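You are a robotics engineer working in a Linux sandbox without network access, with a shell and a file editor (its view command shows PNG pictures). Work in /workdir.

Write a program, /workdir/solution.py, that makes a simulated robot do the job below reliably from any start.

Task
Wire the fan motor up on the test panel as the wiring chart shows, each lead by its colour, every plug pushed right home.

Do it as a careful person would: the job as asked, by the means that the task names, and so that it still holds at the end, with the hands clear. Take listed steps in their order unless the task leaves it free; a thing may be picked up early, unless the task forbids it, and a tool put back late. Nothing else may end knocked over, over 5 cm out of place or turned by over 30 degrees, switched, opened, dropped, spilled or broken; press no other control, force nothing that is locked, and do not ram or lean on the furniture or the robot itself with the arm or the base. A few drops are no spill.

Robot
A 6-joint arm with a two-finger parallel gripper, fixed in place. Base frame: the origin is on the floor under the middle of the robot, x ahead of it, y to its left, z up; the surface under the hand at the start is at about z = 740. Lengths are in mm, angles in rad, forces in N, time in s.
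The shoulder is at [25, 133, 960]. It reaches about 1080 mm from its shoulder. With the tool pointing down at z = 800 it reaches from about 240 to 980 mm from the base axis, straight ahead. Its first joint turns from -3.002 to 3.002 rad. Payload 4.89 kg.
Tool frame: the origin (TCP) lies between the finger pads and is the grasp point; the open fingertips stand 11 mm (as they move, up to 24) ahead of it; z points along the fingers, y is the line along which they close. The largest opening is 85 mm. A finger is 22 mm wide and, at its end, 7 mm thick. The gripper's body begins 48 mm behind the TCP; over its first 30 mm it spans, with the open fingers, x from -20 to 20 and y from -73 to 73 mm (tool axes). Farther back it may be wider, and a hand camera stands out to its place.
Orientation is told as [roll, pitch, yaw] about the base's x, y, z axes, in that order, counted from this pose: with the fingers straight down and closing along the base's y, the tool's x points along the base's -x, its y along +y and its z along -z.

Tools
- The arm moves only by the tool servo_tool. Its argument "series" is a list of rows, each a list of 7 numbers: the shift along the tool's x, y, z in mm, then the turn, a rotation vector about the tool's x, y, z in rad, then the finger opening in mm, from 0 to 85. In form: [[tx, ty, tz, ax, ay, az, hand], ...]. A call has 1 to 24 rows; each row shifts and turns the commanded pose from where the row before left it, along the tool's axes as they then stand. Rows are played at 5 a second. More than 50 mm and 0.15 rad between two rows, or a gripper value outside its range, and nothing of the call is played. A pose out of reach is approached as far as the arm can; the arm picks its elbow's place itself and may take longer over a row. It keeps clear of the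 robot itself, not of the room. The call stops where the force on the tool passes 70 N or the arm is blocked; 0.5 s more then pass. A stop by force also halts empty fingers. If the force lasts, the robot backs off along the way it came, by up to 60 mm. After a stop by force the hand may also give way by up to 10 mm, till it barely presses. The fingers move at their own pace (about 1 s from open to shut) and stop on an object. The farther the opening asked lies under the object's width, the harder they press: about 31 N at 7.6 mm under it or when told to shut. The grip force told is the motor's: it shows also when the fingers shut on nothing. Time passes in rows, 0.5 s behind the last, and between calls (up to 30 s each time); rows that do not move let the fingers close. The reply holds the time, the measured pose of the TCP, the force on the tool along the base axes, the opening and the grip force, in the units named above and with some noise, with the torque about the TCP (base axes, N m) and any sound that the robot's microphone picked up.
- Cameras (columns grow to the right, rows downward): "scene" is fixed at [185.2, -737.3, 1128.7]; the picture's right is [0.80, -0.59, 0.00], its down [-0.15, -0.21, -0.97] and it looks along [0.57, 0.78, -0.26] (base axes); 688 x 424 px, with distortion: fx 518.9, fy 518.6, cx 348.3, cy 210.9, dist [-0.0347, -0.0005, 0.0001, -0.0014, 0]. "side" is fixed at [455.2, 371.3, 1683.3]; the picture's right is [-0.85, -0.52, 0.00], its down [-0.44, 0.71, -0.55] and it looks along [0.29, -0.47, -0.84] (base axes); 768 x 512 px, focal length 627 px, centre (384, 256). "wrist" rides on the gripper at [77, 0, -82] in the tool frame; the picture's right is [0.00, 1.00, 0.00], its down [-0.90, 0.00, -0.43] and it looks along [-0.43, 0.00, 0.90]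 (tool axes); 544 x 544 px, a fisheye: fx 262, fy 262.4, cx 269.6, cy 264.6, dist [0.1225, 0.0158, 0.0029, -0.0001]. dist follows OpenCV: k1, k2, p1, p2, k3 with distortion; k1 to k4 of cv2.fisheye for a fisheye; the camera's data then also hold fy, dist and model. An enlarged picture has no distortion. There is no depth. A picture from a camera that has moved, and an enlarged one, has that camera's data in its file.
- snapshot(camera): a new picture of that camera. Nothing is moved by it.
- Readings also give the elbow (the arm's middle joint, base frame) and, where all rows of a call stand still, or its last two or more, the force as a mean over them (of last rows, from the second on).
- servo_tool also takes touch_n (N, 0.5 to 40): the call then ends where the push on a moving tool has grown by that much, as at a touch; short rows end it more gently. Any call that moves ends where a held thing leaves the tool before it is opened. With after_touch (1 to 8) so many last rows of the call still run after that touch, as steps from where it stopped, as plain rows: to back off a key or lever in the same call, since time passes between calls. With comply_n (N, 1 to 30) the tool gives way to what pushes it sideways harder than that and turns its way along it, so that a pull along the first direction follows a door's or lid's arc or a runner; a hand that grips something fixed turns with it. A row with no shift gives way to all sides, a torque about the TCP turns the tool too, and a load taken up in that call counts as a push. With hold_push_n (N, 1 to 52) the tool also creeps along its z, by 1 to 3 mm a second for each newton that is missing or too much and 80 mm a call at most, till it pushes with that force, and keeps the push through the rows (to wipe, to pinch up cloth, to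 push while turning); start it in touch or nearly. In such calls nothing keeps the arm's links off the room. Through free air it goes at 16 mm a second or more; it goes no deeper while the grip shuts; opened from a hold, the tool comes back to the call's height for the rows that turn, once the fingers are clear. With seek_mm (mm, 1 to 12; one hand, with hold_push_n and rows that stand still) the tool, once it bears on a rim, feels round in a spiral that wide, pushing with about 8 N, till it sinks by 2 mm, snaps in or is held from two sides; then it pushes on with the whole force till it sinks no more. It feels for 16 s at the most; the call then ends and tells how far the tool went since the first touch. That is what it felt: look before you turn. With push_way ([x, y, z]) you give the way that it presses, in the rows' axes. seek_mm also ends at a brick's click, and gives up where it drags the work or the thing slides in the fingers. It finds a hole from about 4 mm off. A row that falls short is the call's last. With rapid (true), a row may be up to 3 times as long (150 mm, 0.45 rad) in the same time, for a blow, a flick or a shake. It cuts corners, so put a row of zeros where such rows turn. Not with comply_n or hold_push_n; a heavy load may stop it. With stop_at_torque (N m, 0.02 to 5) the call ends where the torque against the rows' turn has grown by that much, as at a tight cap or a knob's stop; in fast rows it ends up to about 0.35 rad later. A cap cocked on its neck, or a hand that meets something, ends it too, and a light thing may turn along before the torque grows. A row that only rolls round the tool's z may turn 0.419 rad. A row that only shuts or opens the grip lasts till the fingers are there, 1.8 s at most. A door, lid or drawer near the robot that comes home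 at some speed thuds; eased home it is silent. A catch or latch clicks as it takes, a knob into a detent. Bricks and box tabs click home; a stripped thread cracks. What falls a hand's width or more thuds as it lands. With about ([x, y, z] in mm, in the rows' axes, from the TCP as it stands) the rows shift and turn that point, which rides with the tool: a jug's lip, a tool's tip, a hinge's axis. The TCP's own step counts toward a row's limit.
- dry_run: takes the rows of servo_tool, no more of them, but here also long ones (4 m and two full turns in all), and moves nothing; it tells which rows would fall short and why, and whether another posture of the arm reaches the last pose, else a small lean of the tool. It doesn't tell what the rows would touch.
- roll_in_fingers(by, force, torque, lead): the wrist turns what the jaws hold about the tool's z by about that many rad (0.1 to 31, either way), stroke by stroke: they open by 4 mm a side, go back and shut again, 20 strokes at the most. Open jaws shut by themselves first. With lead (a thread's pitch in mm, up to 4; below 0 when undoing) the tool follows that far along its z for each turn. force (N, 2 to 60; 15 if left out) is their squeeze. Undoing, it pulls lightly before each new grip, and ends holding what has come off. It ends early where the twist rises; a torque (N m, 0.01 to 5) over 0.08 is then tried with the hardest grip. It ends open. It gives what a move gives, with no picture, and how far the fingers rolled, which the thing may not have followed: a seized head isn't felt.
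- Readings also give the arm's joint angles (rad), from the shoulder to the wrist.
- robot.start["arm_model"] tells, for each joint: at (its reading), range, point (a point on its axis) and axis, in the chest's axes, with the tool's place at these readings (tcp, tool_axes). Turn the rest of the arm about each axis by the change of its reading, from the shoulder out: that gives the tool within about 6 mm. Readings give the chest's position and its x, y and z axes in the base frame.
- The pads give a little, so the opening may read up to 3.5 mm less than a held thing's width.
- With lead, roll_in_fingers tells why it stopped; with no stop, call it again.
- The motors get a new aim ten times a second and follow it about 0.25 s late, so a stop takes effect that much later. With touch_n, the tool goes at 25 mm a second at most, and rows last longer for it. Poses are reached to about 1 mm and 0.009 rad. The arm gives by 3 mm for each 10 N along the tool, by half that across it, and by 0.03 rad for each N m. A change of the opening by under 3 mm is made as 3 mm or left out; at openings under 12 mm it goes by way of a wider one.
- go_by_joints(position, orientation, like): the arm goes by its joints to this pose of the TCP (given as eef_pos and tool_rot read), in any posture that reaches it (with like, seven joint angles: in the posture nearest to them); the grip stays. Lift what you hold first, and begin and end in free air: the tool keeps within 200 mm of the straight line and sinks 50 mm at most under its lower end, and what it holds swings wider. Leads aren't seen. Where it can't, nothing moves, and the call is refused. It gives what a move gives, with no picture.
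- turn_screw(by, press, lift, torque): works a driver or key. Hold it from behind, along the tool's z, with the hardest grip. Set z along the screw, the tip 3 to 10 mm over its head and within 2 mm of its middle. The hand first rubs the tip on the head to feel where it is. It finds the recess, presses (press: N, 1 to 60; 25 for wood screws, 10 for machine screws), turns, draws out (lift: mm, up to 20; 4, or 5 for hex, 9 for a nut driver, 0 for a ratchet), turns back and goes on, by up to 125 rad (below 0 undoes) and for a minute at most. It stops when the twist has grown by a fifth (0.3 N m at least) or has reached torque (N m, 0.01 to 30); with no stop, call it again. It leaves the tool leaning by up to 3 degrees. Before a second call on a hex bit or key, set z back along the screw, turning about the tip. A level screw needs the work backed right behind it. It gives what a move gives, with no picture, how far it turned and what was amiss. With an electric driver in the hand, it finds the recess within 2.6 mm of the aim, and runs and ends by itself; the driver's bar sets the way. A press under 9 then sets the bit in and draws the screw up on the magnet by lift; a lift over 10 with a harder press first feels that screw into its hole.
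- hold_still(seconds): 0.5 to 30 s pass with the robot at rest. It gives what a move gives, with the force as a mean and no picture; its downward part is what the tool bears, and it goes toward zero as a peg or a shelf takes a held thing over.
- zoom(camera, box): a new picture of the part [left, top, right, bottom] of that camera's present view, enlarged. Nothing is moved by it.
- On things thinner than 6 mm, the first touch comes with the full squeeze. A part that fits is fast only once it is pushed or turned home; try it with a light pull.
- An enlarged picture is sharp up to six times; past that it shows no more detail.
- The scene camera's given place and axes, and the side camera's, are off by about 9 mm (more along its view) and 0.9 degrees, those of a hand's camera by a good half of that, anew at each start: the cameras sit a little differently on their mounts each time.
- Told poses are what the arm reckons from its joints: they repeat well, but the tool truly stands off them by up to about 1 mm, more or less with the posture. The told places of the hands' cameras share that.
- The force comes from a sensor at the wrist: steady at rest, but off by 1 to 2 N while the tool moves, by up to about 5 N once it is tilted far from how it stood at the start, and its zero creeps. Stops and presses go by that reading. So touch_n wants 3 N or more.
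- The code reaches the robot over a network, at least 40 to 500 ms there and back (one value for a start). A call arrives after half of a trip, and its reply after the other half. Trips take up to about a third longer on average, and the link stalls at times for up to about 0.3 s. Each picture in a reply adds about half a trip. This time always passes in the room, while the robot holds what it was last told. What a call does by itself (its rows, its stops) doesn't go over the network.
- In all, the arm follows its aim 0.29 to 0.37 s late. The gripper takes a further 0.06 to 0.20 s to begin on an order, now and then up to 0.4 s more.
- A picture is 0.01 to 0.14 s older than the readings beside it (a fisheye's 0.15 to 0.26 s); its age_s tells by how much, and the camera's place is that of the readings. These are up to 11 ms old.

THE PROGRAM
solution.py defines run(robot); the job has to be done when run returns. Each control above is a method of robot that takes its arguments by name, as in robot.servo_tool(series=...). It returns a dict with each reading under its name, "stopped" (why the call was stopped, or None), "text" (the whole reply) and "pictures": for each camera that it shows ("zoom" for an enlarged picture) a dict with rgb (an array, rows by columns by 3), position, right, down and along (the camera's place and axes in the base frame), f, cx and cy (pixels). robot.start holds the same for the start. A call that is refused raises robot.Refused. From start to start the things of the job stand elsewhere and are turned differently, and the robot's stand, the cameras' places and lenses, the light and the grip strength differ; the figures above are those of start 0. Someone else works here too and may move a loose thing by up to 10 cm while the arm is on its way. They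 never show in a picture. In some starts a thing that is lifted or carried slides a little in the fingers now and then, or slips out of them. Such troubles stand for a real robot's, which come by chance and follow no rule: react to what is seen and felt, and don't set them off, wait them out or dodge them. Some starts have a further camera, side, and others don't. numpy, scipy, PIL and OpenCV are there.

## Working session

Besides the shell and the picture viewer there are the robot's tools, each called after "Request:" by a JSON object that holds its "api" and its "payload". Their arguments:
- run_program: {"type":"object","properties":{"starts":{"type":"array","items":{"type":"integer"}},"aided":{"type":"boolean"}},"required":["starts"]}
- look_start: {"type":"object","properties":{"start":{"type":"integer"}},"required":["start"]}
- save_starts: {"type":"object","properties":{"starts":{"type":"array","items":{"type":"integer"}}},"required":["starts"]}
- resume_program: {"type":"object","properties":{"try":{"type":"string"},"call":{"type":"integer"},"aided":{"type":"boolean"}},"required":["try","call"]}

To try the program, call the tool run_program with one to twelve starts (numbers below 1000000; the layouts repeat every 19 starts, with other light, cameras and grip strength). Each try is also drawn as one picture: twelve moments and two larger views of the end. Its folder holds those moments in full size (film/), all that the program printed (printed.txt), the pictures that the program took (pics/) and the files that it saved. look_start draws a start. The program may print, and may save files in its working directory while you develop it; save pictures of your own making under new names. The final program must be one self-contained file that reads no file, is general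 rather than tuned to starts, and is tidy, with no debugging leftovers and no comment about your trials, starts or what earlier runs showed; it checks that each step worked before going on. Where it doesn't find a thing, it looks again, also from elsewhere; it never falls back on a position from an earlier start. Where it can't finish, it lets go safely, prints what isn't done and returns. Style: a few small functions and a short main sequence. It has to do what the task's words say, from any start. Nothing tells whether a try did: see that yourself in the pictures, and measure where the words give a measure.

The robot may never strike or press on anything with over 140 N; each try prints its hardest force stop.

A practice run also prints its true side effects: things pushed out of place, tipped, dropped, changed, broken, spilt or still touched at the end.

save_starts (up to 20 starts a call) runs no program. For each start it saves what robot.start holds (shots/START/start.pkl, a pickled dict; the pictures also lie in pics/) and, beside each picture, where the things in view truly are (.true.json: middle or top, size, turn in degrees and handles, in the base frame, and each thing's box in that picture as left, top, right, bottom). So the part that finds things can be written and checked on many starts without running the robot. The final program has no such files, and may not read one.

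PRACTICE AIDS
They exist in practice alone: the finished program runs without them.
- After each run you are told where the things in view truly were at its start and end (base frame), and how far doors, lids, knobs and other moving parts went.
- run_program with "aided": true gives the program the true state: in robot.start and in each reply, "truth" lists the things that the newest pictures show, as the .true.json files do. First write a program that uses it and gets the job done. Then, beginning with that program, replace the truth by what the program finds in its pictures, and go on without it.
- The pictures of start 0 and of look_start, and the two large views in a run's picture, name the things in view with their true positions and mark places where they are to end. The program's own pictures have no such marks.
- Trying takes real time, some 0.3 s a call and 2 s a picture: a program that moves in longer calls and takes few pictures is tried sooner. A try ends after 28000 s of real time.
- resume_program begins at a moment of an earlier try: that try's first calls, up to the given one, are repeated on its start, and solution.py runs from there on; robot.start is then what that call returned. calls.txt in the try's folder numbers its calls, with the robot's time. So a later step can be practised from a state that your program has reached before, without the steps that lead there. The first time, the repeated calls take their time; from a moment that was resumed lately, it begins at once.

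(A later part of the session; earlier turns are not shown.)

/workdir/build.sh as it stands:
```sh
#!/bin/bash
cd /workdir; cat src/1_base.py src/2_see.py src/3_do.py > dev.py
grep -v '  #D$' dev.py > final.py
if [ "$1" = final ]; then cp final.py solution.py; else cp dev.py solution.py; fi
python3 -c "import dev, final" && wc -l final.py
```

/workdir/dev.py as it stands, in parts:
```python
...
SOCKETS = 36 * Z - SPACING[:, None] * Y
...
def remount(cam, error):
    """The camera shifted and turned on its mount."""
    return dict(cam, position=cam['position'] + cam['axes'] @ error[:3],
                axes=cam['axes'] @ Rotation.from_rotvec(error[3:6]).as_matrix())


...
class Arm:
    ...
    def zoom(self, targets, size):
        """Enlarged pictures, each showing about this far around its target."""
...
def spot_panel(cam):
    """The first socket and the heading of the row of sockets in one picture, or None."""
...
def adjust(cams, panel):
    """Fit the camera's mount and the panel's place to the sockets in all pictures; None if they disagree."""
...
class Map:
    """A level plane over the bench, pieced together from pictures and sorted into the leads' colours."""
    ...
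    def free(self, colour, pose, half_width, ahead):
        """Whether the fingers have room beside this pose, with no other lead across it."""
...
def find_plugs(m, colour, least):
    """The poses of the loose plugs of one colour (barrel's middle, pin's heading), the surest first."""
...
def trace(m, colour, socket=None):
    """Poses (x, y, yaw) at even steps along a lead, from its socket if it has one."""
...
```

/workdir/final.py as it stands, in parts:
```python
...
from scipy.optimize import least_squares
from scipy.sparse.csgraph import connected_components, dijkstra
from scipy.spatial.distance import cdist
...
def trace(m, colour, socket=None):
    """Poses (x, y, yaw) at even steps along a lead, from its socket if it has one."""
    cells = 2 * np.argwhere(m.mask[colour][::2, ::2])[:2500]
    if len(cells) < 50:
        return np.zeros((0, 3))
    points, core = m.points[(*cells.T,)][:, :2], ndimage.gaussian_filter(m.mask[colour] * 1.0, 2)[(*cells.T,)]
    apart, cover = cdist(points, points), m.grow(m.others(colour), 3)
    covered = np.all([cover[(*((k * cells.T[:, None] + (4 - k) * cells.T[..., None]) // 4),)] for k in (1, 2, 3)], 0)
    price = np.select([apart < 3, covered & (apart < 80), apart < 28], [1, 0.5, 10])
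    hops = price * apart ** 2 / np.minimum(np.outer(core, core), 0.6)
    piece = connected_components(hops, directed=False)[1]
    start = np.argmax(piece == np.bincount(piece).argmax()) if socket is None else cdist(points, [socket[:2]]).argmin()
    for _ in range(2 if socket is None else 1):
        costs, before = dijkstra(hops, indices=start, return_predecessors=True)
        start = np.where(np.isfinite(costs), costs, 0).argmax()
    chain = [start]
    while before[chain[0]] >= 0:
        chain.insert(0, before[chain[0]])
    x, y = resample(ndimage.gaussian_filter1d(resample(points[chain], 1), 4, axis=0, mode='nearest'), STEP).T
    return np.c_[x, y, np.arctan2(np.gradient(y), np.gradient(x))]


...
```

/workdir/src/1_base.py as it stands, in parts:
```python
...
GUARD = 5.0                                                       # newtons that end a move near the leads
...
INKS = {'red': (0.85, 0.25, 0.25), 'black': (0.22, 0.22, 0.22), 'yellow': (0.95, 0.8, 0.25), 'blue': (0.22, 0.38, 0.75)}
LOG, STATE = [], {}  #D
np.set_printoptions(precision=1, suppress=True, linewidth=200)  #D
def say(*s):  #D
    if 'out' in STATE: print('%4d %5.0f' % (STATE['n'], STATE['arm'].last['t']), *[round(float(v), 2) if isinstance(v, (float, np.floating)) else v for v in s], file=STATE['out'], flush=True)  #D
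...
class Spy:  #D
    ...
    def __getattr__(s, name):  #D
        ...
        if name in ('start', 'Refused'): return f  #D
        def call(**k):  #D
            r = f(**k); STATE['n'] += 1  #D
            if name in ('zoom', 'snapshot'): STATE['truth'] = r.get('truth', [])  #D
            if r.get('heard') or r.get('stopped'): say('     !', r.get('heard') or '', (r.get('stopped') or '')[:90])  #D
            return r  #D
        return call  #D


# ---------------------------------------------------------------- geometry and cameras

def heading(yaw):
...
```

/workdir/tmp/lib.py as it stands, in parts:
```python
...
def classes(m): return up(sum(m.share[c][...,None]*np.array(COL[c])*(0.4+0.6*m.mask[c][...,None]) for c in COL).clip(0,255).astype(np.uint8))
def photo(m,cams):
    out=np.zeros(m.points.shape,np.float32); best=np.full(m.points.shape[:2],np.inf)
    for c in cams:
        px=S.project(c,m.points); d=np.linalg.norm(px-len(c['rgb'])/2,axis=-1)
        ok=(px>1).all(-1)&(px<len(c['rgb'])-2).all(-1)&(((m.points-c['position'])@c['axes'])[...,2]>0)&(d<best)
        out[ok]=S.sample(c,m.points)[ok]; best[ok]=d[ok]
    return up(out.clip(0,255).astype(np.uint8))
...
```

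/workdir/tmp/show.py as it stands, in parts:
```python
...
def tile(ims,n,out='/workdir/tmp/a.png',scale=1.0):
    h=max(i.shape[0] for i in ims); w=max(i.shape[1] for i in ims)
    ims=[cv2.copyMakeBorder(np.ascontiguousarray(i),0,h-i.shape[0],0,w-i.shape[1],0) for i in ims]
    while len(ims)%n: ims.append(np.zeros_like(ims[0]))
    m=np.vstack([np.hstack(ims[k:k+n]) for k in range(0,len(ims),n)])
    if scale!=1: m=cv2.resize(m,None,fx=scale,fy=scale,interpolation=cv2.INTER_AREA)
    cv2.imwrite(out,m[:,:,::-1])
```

View /workdir/runs/019_start1012/film.png

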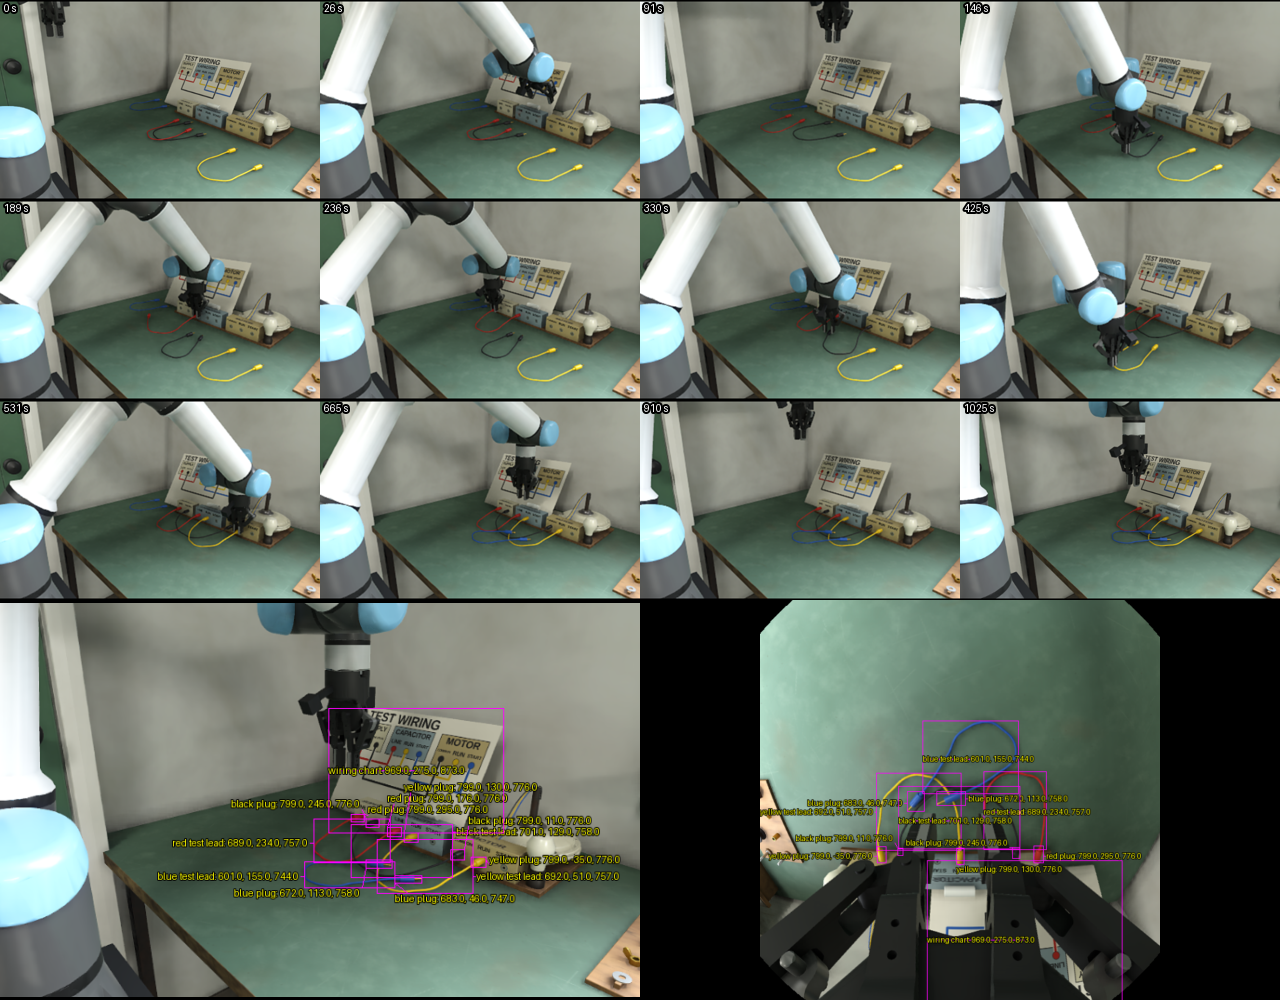

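```bash
cd /workdir; awk '{k=substr($4,1,1); if($4=="snapshot")k="S"; if($4=="servo_tool")k="."; if($4=="hold_still"){printf "\n%s@%s ",$1,$2} else printf "%s",k}' runs/019_start1012/calls.txt | tr '\n' ' ' | fold -w 200; echo; ls runs/019_start1012/pics | sed -n '1,6p'; python3 -c "
import json,glob
f=sorted(glob.glob('runs/019_start1012/pics/*zoom.json'))[-1]; print(open(f).read()[:900])"
```

```text
. 2@4.0 S. 5@7.5 S. 8@10.7 S. 11@13.7 S. 14@17.3 S. 17@20.9 S. 20@23.9 S.. 24@28.8 S. 27@32.7 zzzzzz. 35@37.5 zd.......... 48@92.2 zzzzzz. 56@97.5 zd.......... 69@153.7 zzzzzz. 77@158.6 zd............
......... 101@204.8 z. 104@208.4 zzzzzz. 112@213.4 zd..................... 136@259.1 z. 139@263.1 zzzzzz. 147@268.3 zd..................... 171@313.6 z. 174@317.2 zzzzzz. 182@322.3 zd.................
..... 207@370.6 z. 210@374.2 zzzzzz. 218@379.4 zd.......... 231@432.7 zzzzzz. 239@437.3 zd..................... 263@484.9 z. 266@488.7 zzzzzz. 274@494.7 zd.................... 297@540.3 z. 300@544.1 z
zzzzz. 308@550.1 zd........ 319@604.5 zzzzzz. 327@609.1 zzzzzz. 335@614.1 z. 338@617.6 zzzzzz. 346@621.9 zzzzzz. 354@626.9 z. 357@630.4 zzzzzz. 365@634.3 zzzzzz. 373@639.5 z. 376@643.0 zzzzzz. 384@648
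.3 zzzzzz. 392@654.0 z. 395@657.4 zzzzzz. 403@661.5 zzzzzz. 411@666.5 z. 414@670.0 zzzzzz. 422@673.9 zzzzzz. 430@678.9 z. 433@682.3 zzzzzz. 441@687.6 zzzzzz. 449@693.3 z. 452@696.8 zzzzzz. 460@700.7 z
zzzzz. 468@705.7 z. 471@709.1 zzzzzz. 479@714.5 z. 482@717.1 z. 485@720.4 z. 488@724.5 z. 491@727.9 z. 494@730.8 z. 497@733.6 z. 500@736.4 z. 503@740.4 zzzzzz. 511@744.8 zzzzzz. 519@749.5 zzzzzz. 527@
754.2 z. 530@757.7 zzzzzz. 538@761.9 zzzzzz. 546@767.0 z. 549@770.5 zzzzzz. 557@774.9 zzzzzz. 565@779.8 z. 568@783.3 zzzzzz. 576@787.9 zzzzzz. 584@792.7 z. 587@796.1 zzzzzz. 595@800.3 zzzzzz. 603@805.
6 z. 606@809.1 zzzzzz. 614@813.9 zzzzzz. 622@819.6 z. 625@823.1 zzzzzz. 633@827.8 zzzzzz. 641@832.5 z. 644@836.0 zzzzzz. 652@839.8 zzzzzz. 660@844.9 z. 663@848.4 zzzzzz. 671@853.7 z. 674@856.5 z. 677@
859.0 z. 680@862.4 z. 683@865.1 z. 686@868.0 z. 689@871.4 z. 692@875.0 z. 695@879.9 zzzzzz. 703@884.1 zzzzzz. 711@888.6 zzzzzz. 719@894.2 z. 722@897.6 zzzzzz. 730@901.6 zzzzzz. 738@906.7 z. 741@911.0 
zzzzzz. 749@915.8 zzzzzz. 757@920.8 z. 760@925.2 zzzzzz. 768@930.4 zzzzzz. 776@936.1 z. 779@939.5 zzzzzz. 787@943.6 zzzzzz. 795@948.7 z. 798@953.0 zzzzzz. 806@958.0 zzzzzz. 814@962.7 z. 817@966.2 zzzz
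zz. 825@971.5 zzzzzz. 833@977.2 z. 836@981.5 zzzzzz. 844@985.8 zzzzzz. 852@990.6 z. 855@994.0 zzzzzz. 863@999.3 z. 866@1002.9 z. 869@1006.1 z. 872@1009.5 z. 875@1012.1 z. 878@1014.9 z. 881@1018.3 z. 8
84@1022.0 z.
000_scene.json
000_scene.png
000_side.json
000_side.png
000_wrist.json
000_wrist.png
{"position": [784.4, -79.1, 985.8], "right": [0.002, 1.0, 0.0005], "down": [0.9023, -0.0021, 0.431], "along": [0.431, -0.0004, -0.9023], "f": 699.0, "cx": 285.4, "cy": 668.7, "age_s": 0.2}
```

```bash
cd /workdir; cat > tmp/rp.py <<'E'
from tmp.lib import *
import glob,json
def load(run):
    fs=sorted(glob.glob(f'runs/{run}/pics/*.png'),key=lambda f:int(f.split('/')[-1].split('_')[0]))
    P=[]
    for f in fs:
        if 'scene' in f or 'side' in f: continue
        j=json.load(open(f[:-4]+'.json')); j['rgb']=cv2.imread(f)[...,::-1].copy(); j['name']=f.split('/')[-1]
        j['position']=np.array(j['position']); j['axes']=np.array([j['right'],j['down'],j['along']]).T; P.append(j)
    W=[p for p in P if 'wrist' in p['name']][1:]
    fit=S.adjust(W[:7],S.spot_panel(W[0]))
    o=fit[6:9]-S.SOCKETS[0]; T=S.Rotation.from_rotvec(fit[9]*S.Z).as_matrix()
    Zs=[S.remount(dict(c,position=T.T@(c['position']-o),axes=T.T@c['axes']),fit[:6]) for c in P if 'zoom' in c['name']]
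    out=[]; i=0
    while i<len(Zs):
        if Zs[i]['position'][2]>400: out.append(('s',Zs[i:i+6])); i+=6
        else: out.append(('c',Zs[i:i+1])); i+=1
    return out
E
python3 - <<'E'
from tmp.rp import *
L=load('019_start1012')
print(''.join(k for k,_ in L))
sv=[c for k,c in L if k=='s']
ims=[]
S.say=lambda *s: print(*s)
for i in (9,10,11,12):
    m=S.Map(sv[i],(-500,-585),(45,340),1.0)
    im=photo(m,sv[i]); cl=classes(m)
    line=S.trace(m,'blue'); print(i,len(line),[int(m.free('blue',p,4,15)) for p in line])
    S.find_plugs(m,'blue',0.9)
    for p in line:
        u,v=(p[:2]-m.low); cv2.circle(cl,(int(cl.shape[1]-1-v),int(cl.shape[0]-1-u)),1,(0,255,0),-1)
    ims+= [im[:420,:720],cl[:420,:720]]
tile(ims,2,scale=0.9)
E
```

```text
scscsccsccsccsccscsccsccscsscsscsscsscsscsscsscsscsccccccccssscsscsscsscsscsscsscsscsccccccccssscsscsscsscsscsscsscsscscccccccc
9 79 [1, 1, 1, 1, 1, 1, 1, 1, 1, 1, 1, 1, 1, 1, 1, 1, 1, 1, 1, 1, 1, 1, 1, 1, 1, 1, 1, 1, 1, 1, 1, 1, 1, 1, 1, 1, 1, 1, 1, 1, 1, 1, 1, 1, 1, 1, 1, 1, 1, 1, 1, 1, 1, 1, 1, 1, 1, 1, 1, 1, 1, 1, 1, 1, 1, 1, 1, 1, 1, 1, 1, 1, 0, 0, 0, 0, 0, 0, 0]
  plugs blue [(array([  6.7, 130.8, -21.7]), 1.04), (array([  1.9, 255.4, -15.5]), 0.84), (array([-27.4, 264. , 161.4]), 0.83)]
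10 25 [0, 0, 0, 0, 0, 0, 0, 0, 0, 0, 0, 0, 0, 0, 0, 0, 0, 0, 0, 0, 0, 0, 0, 0, 0]
  plugs blue [(array([-135.1, -177. ,  -63.4]), 1.49), (array([-127.1, -246.3,  -39. ]), 1.41)]
11 25 [0, 0, 0, 0, 0, 0, 0, 0, 0, 0, 0, 0, 0, 0, 0, 0, 0, 0, 0, 0, 0, 0, 0, 0, 0]
  plugs blue [(array([-135.2, -181.5,  -65.6]), 1.48), (array([-127.2, -246.7,  -38.8]), 1.33)]
12 25 [0, 0, 0, 0, 0, 0, 0, 0, 0, 0, 0, 0, 0, 0, 0, 0, 0, 0, 0, 0, 0, 0, 0, 0, 0]
  plugs blue [(array([-135.1, -179.4,  -64.8]), 1.5), (array([-126.9, -246.6,  -39. ]), 1.38)]
```

View /workdir/tmp/a.png

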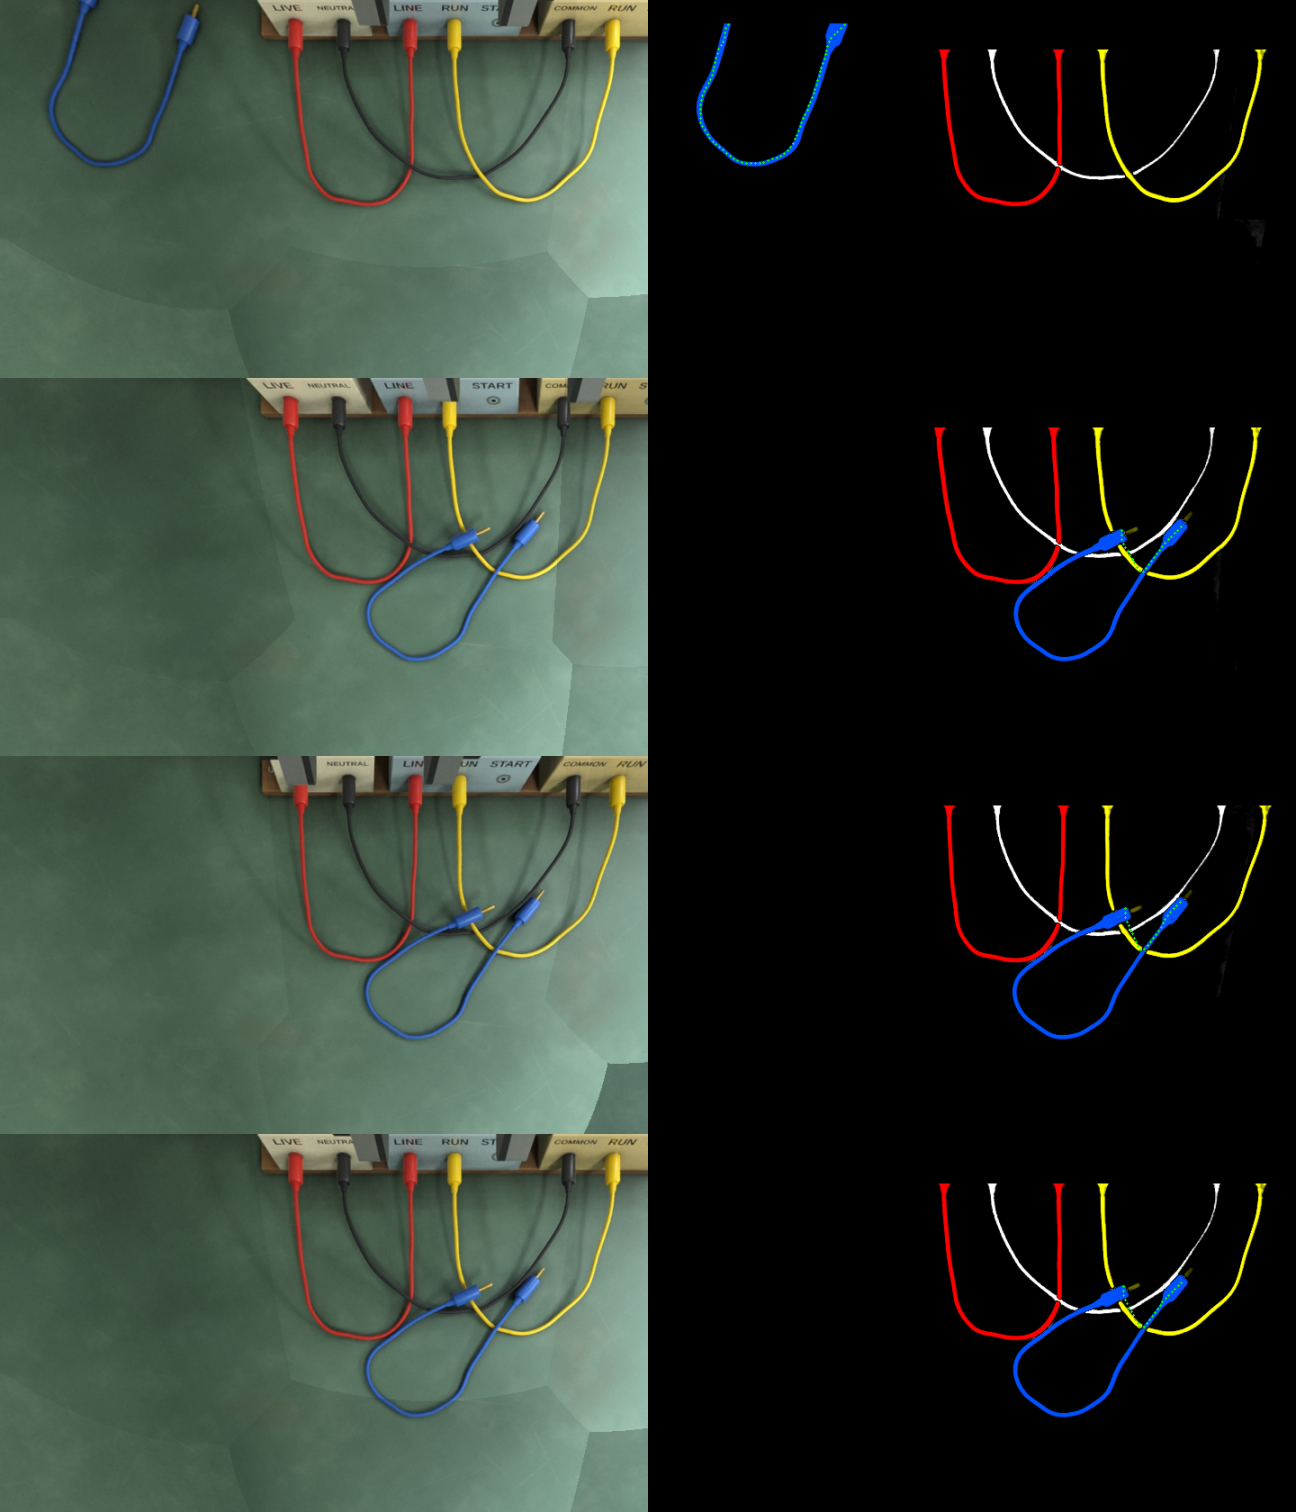

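```bash
cd /workdir; cp -r src src_bak2; cp final.py final_v1.py; python3 - <<'E'
p='src/2_see.py'; s=open(p).read()
s=s.replace("""    hops = price * apart ** 2 / np.minimum(np.outer(core, core), 0.6)
""","""    hops = price * apart ** 2 / np.minimum(np.outer(core, core), 0.6)
    needed = minimum_spanning_tree(hops).toarray() > 0
    hops *= (apart < 3) | needed | needed.T                       # unseen stretches only join separate pieces
""")
open(p,'w').write(s)
p='src/1_base.py'; s=open(p).read()
s=s.replace("import connected_components, dijkstra","import connected_components, dijkstra, minimum_spanning_tree")
open(p,'w').write(s)
E
./build.sh; cat > tmp/t11.py <<'E'
from tmp.rp import *
import final_v1 as O, os
def check(tag,cams):
    m=S.Map(cams,(-500,-585),(45,340),1.0)
    for c in COL:
        a,b=O.trace(m,c),S.trace(m,c)
        if abs(len(a)-len(b))>3: print(tag,c,len(a),len(b),flush=True)
        N.append(len(b))
N=[]
for run in sorted(os.listdir('runs')):
    if int(run[:3])<13: continue
    if os.path.exists(f'runs/{run}/log.pkl'):
        L=[l for l in log(run,'survey') if len(l['c'])==6]
        if len(L)>13 or run.startswith('017'):
            for l in L[:20]: check(f"{run}:{l['n']}",l['c'])
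sv=[c for k,c in load('019_start1012') if k=='s']
for i in (10,11,12): check(f'1012:{i}',sv[i])
print(len(N),np.histogram(N,[0,1,30,50,60,70,80,100,200])[0])
E
time timeout 570 python3 -m tmp.t11
```

```text
760 final.py
016_start58:241 yellow 71 88
016_start58:252 yellow 36 89
017_start73:132 yellow 92 96
017_start73:166 yellow 91 97
1012:10 blue 25 89
1012:11 blue 25 90
1012:12 blue 25 89
1096 [   0    0   15    1    1   26 1053    0]
real	5m49.804s
user	5m43.315s
sys	0m8.903s
```

```bash
cd /workdir; python3 - <<'E'
p='src/1_base.py'; s=open(p).read()
s=s.replace("""        def call(**k):  #D
""","""        def call(**k):  #D
            rows = k.get('series', [])  #D
            if STRESS and name == 'servo_tool' and len(rows) > 3 and rows[0][6] == 0 and k.get('touch_n') == GUARD and STATE['arm'].last['opening'] > 1:  #D
                rng = STATE.setdefault('rng', np.random.default_rng(int(abs(s.robot.start['pictures']['scene']['position'][0]) * 1000) + STRESS))  #D
                if STATE.get('slips', 0) < 5 and rng.random() < (0.3 if STATE['arm'].last['opening'] < 8 else 0.2):  #D
                    STATE['slips'] = STATE.get('slips', 0) + 1; n = int(rng.integers(2, len(rows)))  #D
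                    r = f(series=rows[:n], touch_n=GUARD); f(series=[[0.0] * 6 + [30.0]]); r = dict(f(series=[[0.0] * 7])); STATE['n'] += 3  #D
                    r['stopped'] = 'FAKE: the held thing left the tool'; say('     !', r['stopped'], n, len(rows), STATE['arm'].turn.T @ (r['eef_pos'] - STATE['arm'].origin), r['opening'])  #D
                    return r  #D
""")
s=s.replace("LOG, STATE = [], {}  #D","LOG, STATE, STRESS = [], {}, 1  #D")
open(p,'w').write(s)
E
./build.sh; cat tmp/sum.py
```

```text
760 final.py
import sys,re
for r in sys.argv[1:]:
    out=[]; fin=[]
    for l in open(r+'/notes.txt'):
        w=l.split(); n=w[0]; t=' '.join(w[2:])
        if t.startswith('adjust'): out.append('cal%s'%w[-1])
        elif t.startswith('== final'): out.append('\n  FINAL')
        elif t.startswith('=='): out.append(('\n  '+w[3] if w[4]=='0' else '')+' |'+n)
        elif t.startswith('move end'): out.append('END')
        elif t.startswith('move'): out.append('mv-'+w[3][:3])
        elif t.startswith('cable spots') and t.endswith('[]'): out.append('NOSPOT')
        elif t.startswith('cable') and t.endswith('False'): out.append('x')
        elif t.startswith('shut'): out.append('g'+w[3])
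        elif t.startswith('out of'): out.append('REACH')
        elif t.startswith('truth') and not t.endswith('True'): out.append('NOTFREE')
        elif t.startswith('enter'): out.append('e%.0f'%float(w[3]))
        elif t.startswith('seek'): out.append('s%.0f'%float(w[3]))
        elif t.startswith('pressed'): out.append('ok' if w[3]=='True' else 'NOSNAP')
        elif t.startswith('gap'): out.append('(%s)'%w[5] if float(w[7])>1.3 else '(NONE)')
        elif t.startswith('!'):
            h=re.match(r'! (.*?) ?(stopped.*)?$',t); a,b=h.group(1),h.group(2) or ''
            if a and a!='snap': out.append(a.upper())
            if b and 'force on the tool changed' not in b and 'it sank and' not in b: out.append('SLIP' if 'left the tool' in b else '<'+b[:60]+'>')
    print(r,' '.join(out))
```

Request:
{"api": "run_program", "payload": {"starts": [200,201,202,203,204,205,206,207,208,209], "aided": true}}

```text
start 200: the program ran to its end; ended at 876 s after 513 calls; force stops 0; side effects: none; picture: runs/020_start200/film.png
truly, at the start (base frame, mm): red test lead middle [652.0, 118.0, 743.0]; red plug middle [777.0, 133.0, 747.0], turned -110.0 degrees; red plug middle [737.0, 24.0, 747.0], turned -110.0 degrees; yellow test lead middle [634.0, -350.0, 743.0]; yellow plug middle [722.0, -259.0, 747.0], turned -71.0 degrees; yellow plug middle [759.0, -369.0, 747.0], turned -71.0 degrees; blue test lead middle [750.0, 327.0, 743.0]; blue plug middle [874.0, 354.0, 747.0], turned -105.0 degrees; blue plug middle [843.0, 242.0, 747.0], turned -105.0 degrees; black test lead middle [670.0, -208.0, 743.0]; black plug middle [743.0, -104.0, 747.0], turned -62.0 degrees; black plug middle [797.0, -207.0, 747.0], turned -62.0 degrees
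truly, at the end (base frame, mm): red test lead middle [739.0, 86.0, 757.0]; red plug middle [849.0, 145.0, 776.0], turned -90.0 degrees; red plug middle [849.0, 26.0, 776.0], turned -90.0 degrees; yellow test lead middle [742.0, -100.0, 757.0]; yellow plug middle [849.0, -20.0, 776.0], turned -90.0 degrees; yellow plug middle [849.0, -185.0, 776.0], turned -90.0 degrees; blue test lead middle [742.0, -149.0, 763.0]; blue plug middle [849.0, -231.0, 776.0], turned 90.0 degrees; blue plug middle [849.0, -66.0, 776.0], turned 90.0 degrees; black test lead middle [751.0, -21.0, 759.0]; black plug middle [849.0, 95.0, 776.0], turned -90.0 degrees; black plug middle [849.0, -139.0, 776.0], turned -90.0 degrees; wiring chart middle [1021.0, 119.0, 873.0], turned -90.0 degrees

start 201: the program ran to its end; ended at 1079 s after 547 calls; force stops 0; side effects: none; picture: runs/020_start201/film.png
truly, at the start (base frame, mm): red test lead middle [547.0, 65.0, 744.0]; red plug middle [628.0, 164.0, 747.0], turned -69.0 degrees; red plug middle [671.0, 56.0, 747.0], turned -65.0 degrees; yellow test lead middle [577.0, -304.0, 743.0]; yellow plug middle [684.0, -237.0, 747.0], turned -85.0 degrees; yellow plug middle [693.0, -352.0, 747.0], turned -85.0 degrees; blue test lead middle [573.0, 174.0, 745.0]; blue plug middle [668.0, 275.0, 747.0], turned -68.0 degrees; blue plug middle [685.0, 161.0, 747.0], turned -61.0 degrees; black test lead middle [583.0, 57.0, 745.0]; black plug middle [701.0, 104.0, 747.0], turned -94.0 degrees; black plug middle [688.0, -9.0, 747.0], turned -95.0 degrees
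truly, at the end (base frame, mm): red test lead middle [639.0, 135.0, 758.0]; red plug middle [749.0, 195.0, 776.0], turned -90.0 degrees; red plug middle [749.0, 76.0, 776.0], turned -90.0 degrees; yellow test lead middle [642.0, -53.0, 758.0]; yellow plug middle [749.0, 30.0, 776.0], turned -90.0 degrees; yellow plug middle [749.0, -135.0, 776.0], turned -90.0 degrees; blue test lead middle [642.0, -99.0, 758.0]; blue plug middle [749.0, -16.0, 776.0], turned -89.0 degrees; blue plug middle [749.0, -181.0, 776.0], turned -90.0 degrees; black test lead middle [652.0, 27.0, 760.0]; black plug middle [749.0, 145.0, 776.0], turned -90.0 degrees; black plug middle [749.0, -89.0, 776.0], turned -90.0 degrees; wiring chart middle [917.0, 160.0, 873.0], turned -89.0 degrees

start 202: the program ran to its end; ended at 840 s after 459 calls; force stops 0; side effects: none; picture: runs/020_start202/film.png
truly, at the start (base frame, mm): red test lead middle [551.0, 121.0, 743.0]; red plug middle [657.0, 189.0, 747.0], turned -85.0 degrees; red plug middle [668.0, 73.0, 747.0], turned -85.0 degrees; yellow test lead middle [598.0, -206.0, 743.0]; yellow plug middle [712.0, -153.0, 747.0], turned -93.0 degrees; yellow plug middle [707.0, -269.0, 747.0], turned -93.0 degrees; blue test lead middle [497.0, 314.0, 743.0]; blue plug middle [599.0, 388.0, 747.0], turned -82.0 degrees; blue plug middle [616.0, 273.0, 747.0], turned -82.0 degrees; black test lead middle [590.0, 1.0, 743.0]; black plug middle [712.0, 32.0, 747.0], turned -103.0 degrees; black plug middle [686.0, -81.0, 747.0], turned -103.0 degrees
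truly, at the end (base frame, mm): red test lead middle [639.0, 184.0, 757.0]; red plug middle [749.0, 245.0, 776.0], turned -90.0 degrees; red plug middle [749.0, 126.0, 776.0], turned -90.0 degrees; yellow test lead middle [642.0, -1.0, 757.0]; yellow plug middle [749.0, 80.0, 776.0], turned -90.0 degrees; yellow plug middle [749.0, -85.0, 776.0], turned -90.0 degrees; blue test lead middle [642.0, -47.0, 758.0]; blue plug middle [749.0, 34.0, 776.0], turned -90.0 degrees; blue plug middle [749.0, -131.0, 776.0], turned -90.0 degrees; black test lead middle [651.0, 78.0, 759.0]; black plug middle [749.0, 195.0, 776.0], turned -89.0 degrees; black plug middle [749.0, -39.0, 776.0], turned -90.0 degrees; wiring chart middle [921.0, 219.0, 873.0], turned -91.0 degrees

start 203: the program ran to its end; ended at 964 s after 503 calls; force stops 0; side effects: none; picture: runs/020_start203/film.png
truly, at the start (base frame, mm): red test lead middle [659.0, -184.0, 745.0]; red plug middle [727.0, -71.0, 747.0], turned -50.0 degrees; red plug middle [775.0, -167.0, 747.0], turned -52.0 degrees; yellow test lead middle [654.0, -309.0, 743.0]; yellow plug middle [775.0, -269.0, 747.0], turned -99.0 degrees; yellow plug middle [756.0, -384.0, 747.0], turned -99.0 degrees; blue test lead middle [621.0, 106.0, 743.0]; blue plug middle [677.0, 219.0, 747.0], turned -54.0 degrees; blue plug middle [745.0, 125.0, 747.0], turned -54.0 degrees; black test lead middle [649.0, -167.0, 743.0]; black plug middle [766.0, -116.0, 747.0], turned -93.0 degrees; black plug middle [756.0, -234.0, 747.0], turned -98.0 degrees
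truly, at the end (base frame, mm): red test lead middle [742.0, 28.0, 760.0]; red plug middle [849.0, -24.0, 776.0], turned 90.0 degrees; red plug middle [849.0, 95.0, 776.0], turned 90.0 degrees; yellow test lead middle [742.0, -152.0, 758.0]; yellow plug middle [849.0, -70.0, 776.0], turned -90.0 degrees; yellow plug middle [849.0, -235.0, 776.0], turned -90.0 degrees; blue test lead middle [741.0, -199.0, 759.0]; blue plug middle [849.0, -116.0, 776.0], turned -90.0 degrees; blue plug middle [849.0, -281.0, 776.0], turned -90.0 degrees; black test lead middle [751.0, -71.0, 759.0]; black plug middle [849.0, 45.0, 776.0], turned -90.0 degrees; black plug middle [849.0, -189.0, 776.0], turned -90.0 degrees; wiring chart middle [1014.0, 55.0, 873.0], turned -90.0 degrees

start 204: the program ran to its end; ended at 761 s after 430 calls; force stops 0; side effects: none; picture: runs/020_start204/film.png
truly, at the start (base frame, mm): red test lead middle [565.0, 62.0, 743.0]; red plug middle [685.0, 99.0, 747.0], turned -100.0 degrees; red plug middle [665.0, -15.0, 747.0], turned -100.0 degrees; yellow test lead middle [498.0, -264.0, 743.0]; yellow plug middle [618.0, -224.0, 747.0], turned -99.0 degrees; yellow plug middle [600.0, -339.0, 747.0], turned -99.0 degrees; blue test lead middle [630.0, 295.0, 743.0]; blue plug middle [756.0, 291.0, 747.0], turned -119.0 degrees; blue plug middle [700.0, 190.0, 747.0], turned -119.0 degrees; black test lead middle [561.0, -145.0, 743.0]; black plug middle [664.0, -72.0, 747.0], turned -82.0 degrees; black plug middle [681.0, -187.0, 747.0], turned -82.0 degrees
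truly, at the end (base frame, mm): red test lead middle [639.0, 85.0, 757.0]; red plug middle [749.0, 145.0, 776.0], turned -90.0 degrees; red plug middle [749.0, 26.0, 776.0], turned -90.0 degrees; yellow test lead middle [643.0, -103.0, 757.0]; yellow plug middle [749.0, -20.0, 776.0], turned -90.0 degrees; yellow plug middle [749.0, -185.0, 776.0], turned -90.0 degrees; blue test lead middle [642.0, -150.0, 758.0]; blue plug middle [749.0, -66.0, 776.0], turned -90.0 degrees; blue plug middle [749.0, -231.0, 776.0], turned -90.0 degrees; black test lead middle [651.0, -22.0, 759.0]; black plug middle [749.0, 95.0, 776.0], turned -90.0 degrees; black plug middle [749.0, -139.0, 776.0], turned -90.0 degrees; wiring chart middle [918.0, 129.0, 873.0], turned -89.0 degrees

start 205: the program ran to its end; ended at 998 s after 572 calls; force stops 0; side effects: none; picture: runs/020_start205/film.png
truly, at the start (base frame, mm): red test lead middle [534.0, 170.0, 743.0]; red plug middle [640.0, 239.0, 747.0], turned -84.0 degrees; red plug middle [652.0, 124.0, 747.0], turned -84.0 degrees; yellow test lead middle [570.0, -105.0, 743.0]; yellow plug middle [696.0, -96.0, 747.0], turned -113.0 degrees; yellow plug middle [650.0, -202.0, 747.0], turned -113.0 degrees; blue test lead middle [532.0, 343.0, 743.0]; blue plug middle [615.0, 438.0, 747.0], turned -69.0 degrees; blue plug middle [658.0, 330.0, 747.0], turned -69.0 degrees; black test lead middle [574.0, 14.0, 743.0]; black plug middle [684.0, 75.0, 747.0], turned -88.0 degrees; black plug middle [688.0, -41.0, 747.0], turned -89.0 degrees
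truly, at the end (base frame, mm): red test lead middle [639.0, 235.0, 757.0]; red plug middle [749.0, 295.0, 776.0], turned -90.0 degrees; red plug middle [749.0, 176.0, 776.0], turned -90.0 degrees; yellow test lead middle [642.0, 48.0, 757.0]; yellow plug middle [749.0, 130.0, 776.0], turned -90.0 degrees; yellow plug middle [749.0, -35.0, 776.0], turned -90.0 degrees; blue test lead middle [642.0, 2.0, 759.0]; blue plug middle [749.0, 84.0, 776.0], turned -90.0 degrees; blue plug middle [749.0, -81.0, 776.0], turned -89.0 degrees; black test lead middle [651.0, 125.0, 759.0]; black plug middle [749.0, 245.0, 776.0], turned -89.0 degrees; black plug middle [749.0, 11.0, 776.0], turned -91.0 degrees; wiring chart middle [917.0, 255.0, 873.0], turned -88.0 degrees

start 206: the program ran to its end; ended at 1115 s after 580 calls; force stops 0; side effects: none; picture: runs/020_start206/film.png
truly, at the start (base frame, mm): red test lead middle [558.0, 82.0, 745.0]; red plug middle [682.0, 97.0, 747.0], turned -108.0 degrees; red plug middle [644.0, -11.0, 747.0], turned -110.0 degrees; yellow test lead middle [585.0, -282.0, 743.0]; yellow plug middle [704.0, -241.0, 747.0], turned -98.0 degrees; yellow plug middle [687.0, -356.0, 747.0], turned -98.0 degrees; blue test lead middle [565.0, 203.0, 745.0]; blue plug middle [636.0, 309.0, 747.0], turned -63.0 degrees; blue plug middle [689.0, 207.0, 747.0], turned -61.0 degrees; black test lead middle [580.0, 17.0, 743.0]; black plug middle [702.0, 52.0, 747.0], turned -101.0 degrees; black plug middle [679.0, -62.0, 747.0], turned -101.0 degrees
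truly, at the end (base frame, mm): red test lead middle [639.0, 85.0, 757.0]; red plug middle [749.0, 145.0, 776.0], turned -90.0 degrees; red plug middle [749.0, 26.0, 776.0], turned -90.0 degrees; yellow test lead middle [643.0, -103.0, 757.0]; yellow plug middle [749.0, -20.0, 776.0], turned -90.0 degrees; yellow plug middle [749.0, -185.0, 776.0], turned -90.0 degrees; blue test lead middle [642.0, -148.0, 759.0]; blue plug middle [749.0, -66.0, 776.0], turned -90.0 degrees; blue plug middle [749.0, -231.0, 776.0], turned -90.0 degrees; black test lead middle [654.0, -26.0, 763.0]; black plug middle [749.0, -139.0, 776.0], turned 90.0 degrees; black plug middle [749.0, 95.0, 776.0], turned 90.0 degrees; wiring chart middle [915.0, 137.0, 873.0], turned -91.0 degrees

start 207: the program ran to its end; ended at 931 s after 541 calls; force stops 0; side effects: none; picture: runs/020_start207/film.png
truly, at the start (base frame, mm): red test lead middle [670.0, -104.0, 743.0]; red plug middle [747.0, -2.0, 747.0], turned -66.0 degrees; red plug middle [795.0, -107.0, 747.0], turned -64.0 degrees; yellow test lead middle [674.0, -392.0, 743.0]; yellow plug middle [730.0, -281.0, 747.0], turned -53.0 degrees; yellow plug middle [801.0, -374.0, 747.0], turned -53.0 degrees; blue test lead middle [738.0, 281.0, 743.0]; blue plug middle [842.0, 353.0, 747.0], turned -83.0 degrees; blue plug middle [857.0, 237.0, 747.0], turned -83.0 degrees; black test lead middle [693.0, -104.0, 744.0]; black plug middle [814.0, -62.0, 747.0], turned -100.0 degrees; black plug middle [793.0, -189.0, 747.0], turned -103.0 degrees; wide washer middle [710.0, -487.0, 757.0], turned -90.0 degrees; wing nut middle [770.0, -487.0, 757.0], turned -105.0 degrees; wide washer middle [710.0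, -563.0, 757.0], turned -90.0 degrees
truly, at the end (base frame, mm): red test lead middle [739.0, 86.0, 757.0]; red plug middle [849.0, 145.0, 776.0], turned -90.0 degrees; red plug middle [849.0, 26.0, 776.0], turned -90.0 degrees; yellow test lead middle [743.0, -97.0, 759.0]; yellow plug middle [849.0, -20.0, 776.0], turned -90.0 degrees; yellow plug middle [849.0, -185.0, 776.0], turned -90.0 degrees; blue test lead middle [742.0, -147.0, 759.0]; blue plug middle [849.0, -66.0, 776.0], turned -90.0 degrees; blue plug middle [849.0, -231.0, 776.0], turned -90.0 degrees; black test lead middle [753.0, -19.0, 760.0]; black plug middle [849.0, 95.0, 776.0], turned -90.0 degrees; black plug middle [849.0, -139.0, 776.0], turned -90.0 degrees; wiring chart middle [1016.0, 108.0, 873.0], turned -89.0 degrees

start 208: the program ran to its end; ended at 1264 s after 770 calls; force stops 0; side effects: none; picture: runs/020_start208/film.png
truly, at the start (base frame, mm): red test lead middle [574.0, 175.0, 743.0]; red plug middle [699.0, 193.0, 747.0], turned -109.0 degrees; red plug middle [661.0, 83.0, 747.0], turned -109.0 degrees; yellow test lead middle [582.0, -132.0, 743.0]; yellow plug middle [673.0, -44.0, 747.0], turned -73.0 degrees; yellow plug middle [706.0, -155.0, 747.0], turned -73.0 degrees; blue test lead middle [534.0, 368.0, 743.0]; blue plug middle [658.0, 390.0, 747.0], turned -107.0 degrees; blue plug middle [624.0, 279.0, 747.0], turned -107.0 degrees; black test lead middle [548.0, 110.0, 744.0]; black plug middle [673.0, 131.0, 747.0], turned -108.0 degrees; black plug middle [637.0, 20.0, 747.0], turned -108.0 degrees
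truly, at the end (base frame, mm): red test lead middle [639.0, 185.0, 757.0]; red plug middle [749.0, 245.0, 776.0], turned -90.0 degrees; red plug middle [749.0, 126.0, 776.0], turned -90.0 degrees; yellow test lead middle [643.0, -7.0, 758.0]; yellow plug middle [749.0, 80.0, 776.0], turned -90.0 degrees; yellow plug middle [749.0, -85.0, 776.0], turned -90.0 degrees; blue test lead middle [642.0, -49.0, 757.0]; blue plug middle [749.0, 34.0, 776.0], turned -90.0 degrees; blue plug middle [749.0, -131.0, 776.0], turned -90.0 degrees; black test lead middle [652.0, 79.0, 759.0]; black plug middle [749.0, 195.0, 776.0], turned -90.0 degrees; black plug middle [749.0, -39.0, 776.0], turned -90.0 degrees; wiring chart middle [911.0, 203.0, 873.0], turned -90.0 degrees

start 209: the program ran to its end; ended at 980 s after 549 calls; force stops 0; side effects: none; picture: runs/020_start209/film.png
truly, at the start (base frame, mm): red test lead middle [645.0, -66.0, 744.0]; red plug middle [757.0, -4.0, 747.0], turned -91.0 degrees; red plug middle [757.0, -132.0, 747.0], turned -93.0 degrees; yellow test lead middle [708.0, -357.0, 743.0]; yellow plug middle [792.0, -262.0, 747.0], turned -69.0 degrees; yellow plug middle [834.0, -371.0, 747.0], turned -69.0 degrees; blue test lead middle [682.0, 60.0, 743.0]; blue plug middle [741.0, 171.0, 747.0], turned -57.0 degrees; blue plug middle [807.0, 77.0, 747.0], turned -54.0 degrees; black test lead middle [688.0, -154.0, 744.0]; black plug middle [786.0, -73.0, 747.0], turned -78.0 degrees; black plug middle [810.0, -187.0, 747.0], turned -78.0 degrees
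truly, at the end (base frame, mm): red test lead middle [739.0, 84.0, 757.0]; red plug middle [849.0, 145.0, 776.0], turned -90.0 degrees; red plug middle [849.0, 26.0, 776.0], turned -90.0 degrees; yellow test lead middle [742.0, -101.0, 758.0]; yellow plug middle [849.0, -20.0, 776.0], turned -90.0 degrees; yellow plug middle [849.0, -185.0, 776.0], turned -90.0 degrees; blue test lead middle [741.0, -149.0, 759.0]; blue plug middle [849.0, -66.0, 776.0], turned -89.0 degrees; blue plug middle [849.0, -231.0, 776.0], turned -90.0 degrees; black test lead middle [751.0, -21.0, 759.0]; black plug middle [849.0, 95.0, 776.0], turned -89.0 degrees; black plug middle [849.0, -139.0, 776.0], turned -90.0 degrees; wiring chart middle [1014.0, 105.0, 873.0], turned -90.0 degrees
```

```bash
cd /workdir; sed -i 's/h=re.match(r.! (.\*?) ?(stopped.\*)?\$.,t); a,b=h.group(1),h.group(2) or ../if "FAKE" in t: out.append("FAKE"); continue\n            &/' tmp/sum.py; python3 tmp/sum.py runs/020_* | grep -E "^runs|FAKE|SLIP|NOT|NONE|END|REACH| x |NOS" | sed -E 's/ g1[34]\.[0-9] e-?[0-9]+ s[0-9]+ ok \(-?[01]\.[05]\)/ OK/g' | cut -c1-420; cat runs/020_*/printed.txt | head
```

```text
runs/020_start200 cal0.12 
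  red |25 OK  |59 g14.0 FAKE (NONE)  |83 g14.0 FAKE (NONE)  |107 g14.0 FAKE (NONE)  |131 OK 
  black |165 mv-yel g3.2 FAKE  |186 mv-yel g3.2 FAKE  |207 OK  |241 OK 
  yellow |276 NOTFREE  |287 mv-yel g3.2  |308 OK  |343 OK 
  blue |377 mv-blu g3.2 SLIP  |396 mv-blu g2.1  |418 OK  |452 OK 
runs/020_start201 cal0.15 
  red |25 mv-blu g2.9  |46 mv-bla g2.5 FAKE  |69 OK  |104 OK 
  black |140 mv-blu g3.2  |161 mv-bla g3.2 FAKE  |182 mv-bla g3.2 FAKE  |202 mv-bla g3.2  |223 OK  |259 OK 
  yellow |293 mv-blu g3.2 FAKE  |314 mv-yel g3.2  |335 OK  |369 g14.1 FAKE (NONE)  |393 OK 
runs/020_start202 cal0.13 
  black |137 OK  |174 g14.0 FAKE (NONE)  |198 OK 
  blue |321 mv-blu g3.2 FAKE  |342 mv-blu g3.2  |363 OK  |398 OK 
runs/020_start203 cal0.16 
  red |25 mv-red g2.7 FAKE  |46 mv-bla g3.2  |67 mv-blu g3.6 FAKE  |88 mv-red g3.2  |110 OK  |146 OK 
  yellow |253 mv-blu g3.2 SLIP  |273 mv-yel g3.6 FAKE  |295 OK  |330 OK 
  blue |364 mv-blu g3.6 FAKE  |384 mv-blu g3.2  |405 OK  |441 OK 
runs/020_start204 cal0.2 
  black |96 mv-yel g3.5 FAKE  |117 mv-yel g3.5 FAKE  |137 OK  |170 OK 
  blue |294 mv-blu g3.5 SLIP  |313 mv-blu g3.5 FAKE  |333 OK  |368 OK 
runs/020_start205 cal0.15 
  red |25 mv-blu g3.6  |46 OK  |83 g14.0 FAKE (NONE)  |107 g14.0 FAKE (NONE)  |131 g14.0 e1 s3 (NONE)  |160 OK 
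  yellow |287 mv-yel g3.6  |308 OK  |342 g14.0 FAKE (NONE)  |366 NOTFREE  |377 END g3.6 FAKE  |398 OK 
  blue |432 mv-blu g3.6 FAKE  |453 mv-blu g3.6  |474 OK  |510 OK 
runs/020_start206 cal0.21 
  red |25 mv-blu g2.7  |46 mv-red g3.1  |67 mv-bla g3.1 FAKE  |88 OK  |123 g14.0 FAKE (NONE)  |147 g14.0 FAKE (NONE)  |171 OK 
  black |206 mv-blu g3.5 FAKE  |227 mv-blu g3.5 FAKE  |248 mv-bla g2.3  |269 g14.0 e5 s12 ok (-2.0)  |305 g14.0 e5 s12 ok (-2.0) 
  yellow |340 mv-yel g3.1 SLIP  |360 OK  |396 NOTFREE  |407 END g3.1  |427 OK 
runs/020_start207 cal0.15 
  black |113 mv-bla g3.2  |134 g14.0 e6 s12 ok (-2.0)  |168 g13.3 FAKE (NONE)  |192 NOTFREE  |203 END g2.9 FAKE  |224 g13.7 FAKE (NONE)  |248 g13.7 FAKE (NONE)  |272 OK 
  yellow |309 mv-yel REACH g3.2  |333 OK  |368 OK 
  blue |404 mv-blu g3.6 FAKE  |425 mv-blu g3.6 SLIP  |445 OK  |479 OK 
runs/020_start208 cal0.17 
  black |115 mv-yel g3.1 FAKE  |135 g13.9 FAKE (NONE)  |159 mv-yel g3.1 FAKE  |180 OK  |215 OK 
  yellow |249 mv-yel x  |266 mv-yel  |277 NOTFREE  |288 mv-yel x  |305 NOTFREE  |316 mv-yel  |330 NOTFREE  |341 mv-yel  |352 NOTFREE  |363 mv-yel  |377 NOTFREE  |388 mv-yel  |402 NOTFREE  |413 mv-yel  |424 NOTFREE  |435 mv-yel x  |452 NOTFREE  |463 mv-yel 
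  blue |474 mv-yel x  |491 mv-yel  |502 mv-blu g3.1  |523 OK  |556 OK 
  FINAL (-1.0) (-1.0) (-1.5) (-1.5) (NONE) (NONE) (-1.0) (-1.0) 
  yellow |615 mv-yel g6.5 x g3.1 FAKE  |649 g13.9 FAKE (NONE)  |673 OK  |708 OK 
runs/020_start209 cal0.15 
  black |137 mv-bla g3.2  |157 OK  |193 g14.0 FAKE (NONE)  |217 g14.0 e0 s6 NOSNAP (6.5) ok (-1.0) 
  yellow |275 mv-yel g3.2 FAKE  |296 OK  |330 OK 
  blue |363 mv-blu g3.2  |384 g14.0 FAKE (NONE)  |408 OK  |443 g14.0 e-1 s5 NOSNAP (7.0) NOSNAP (5.0) ok (-1.0) 
```

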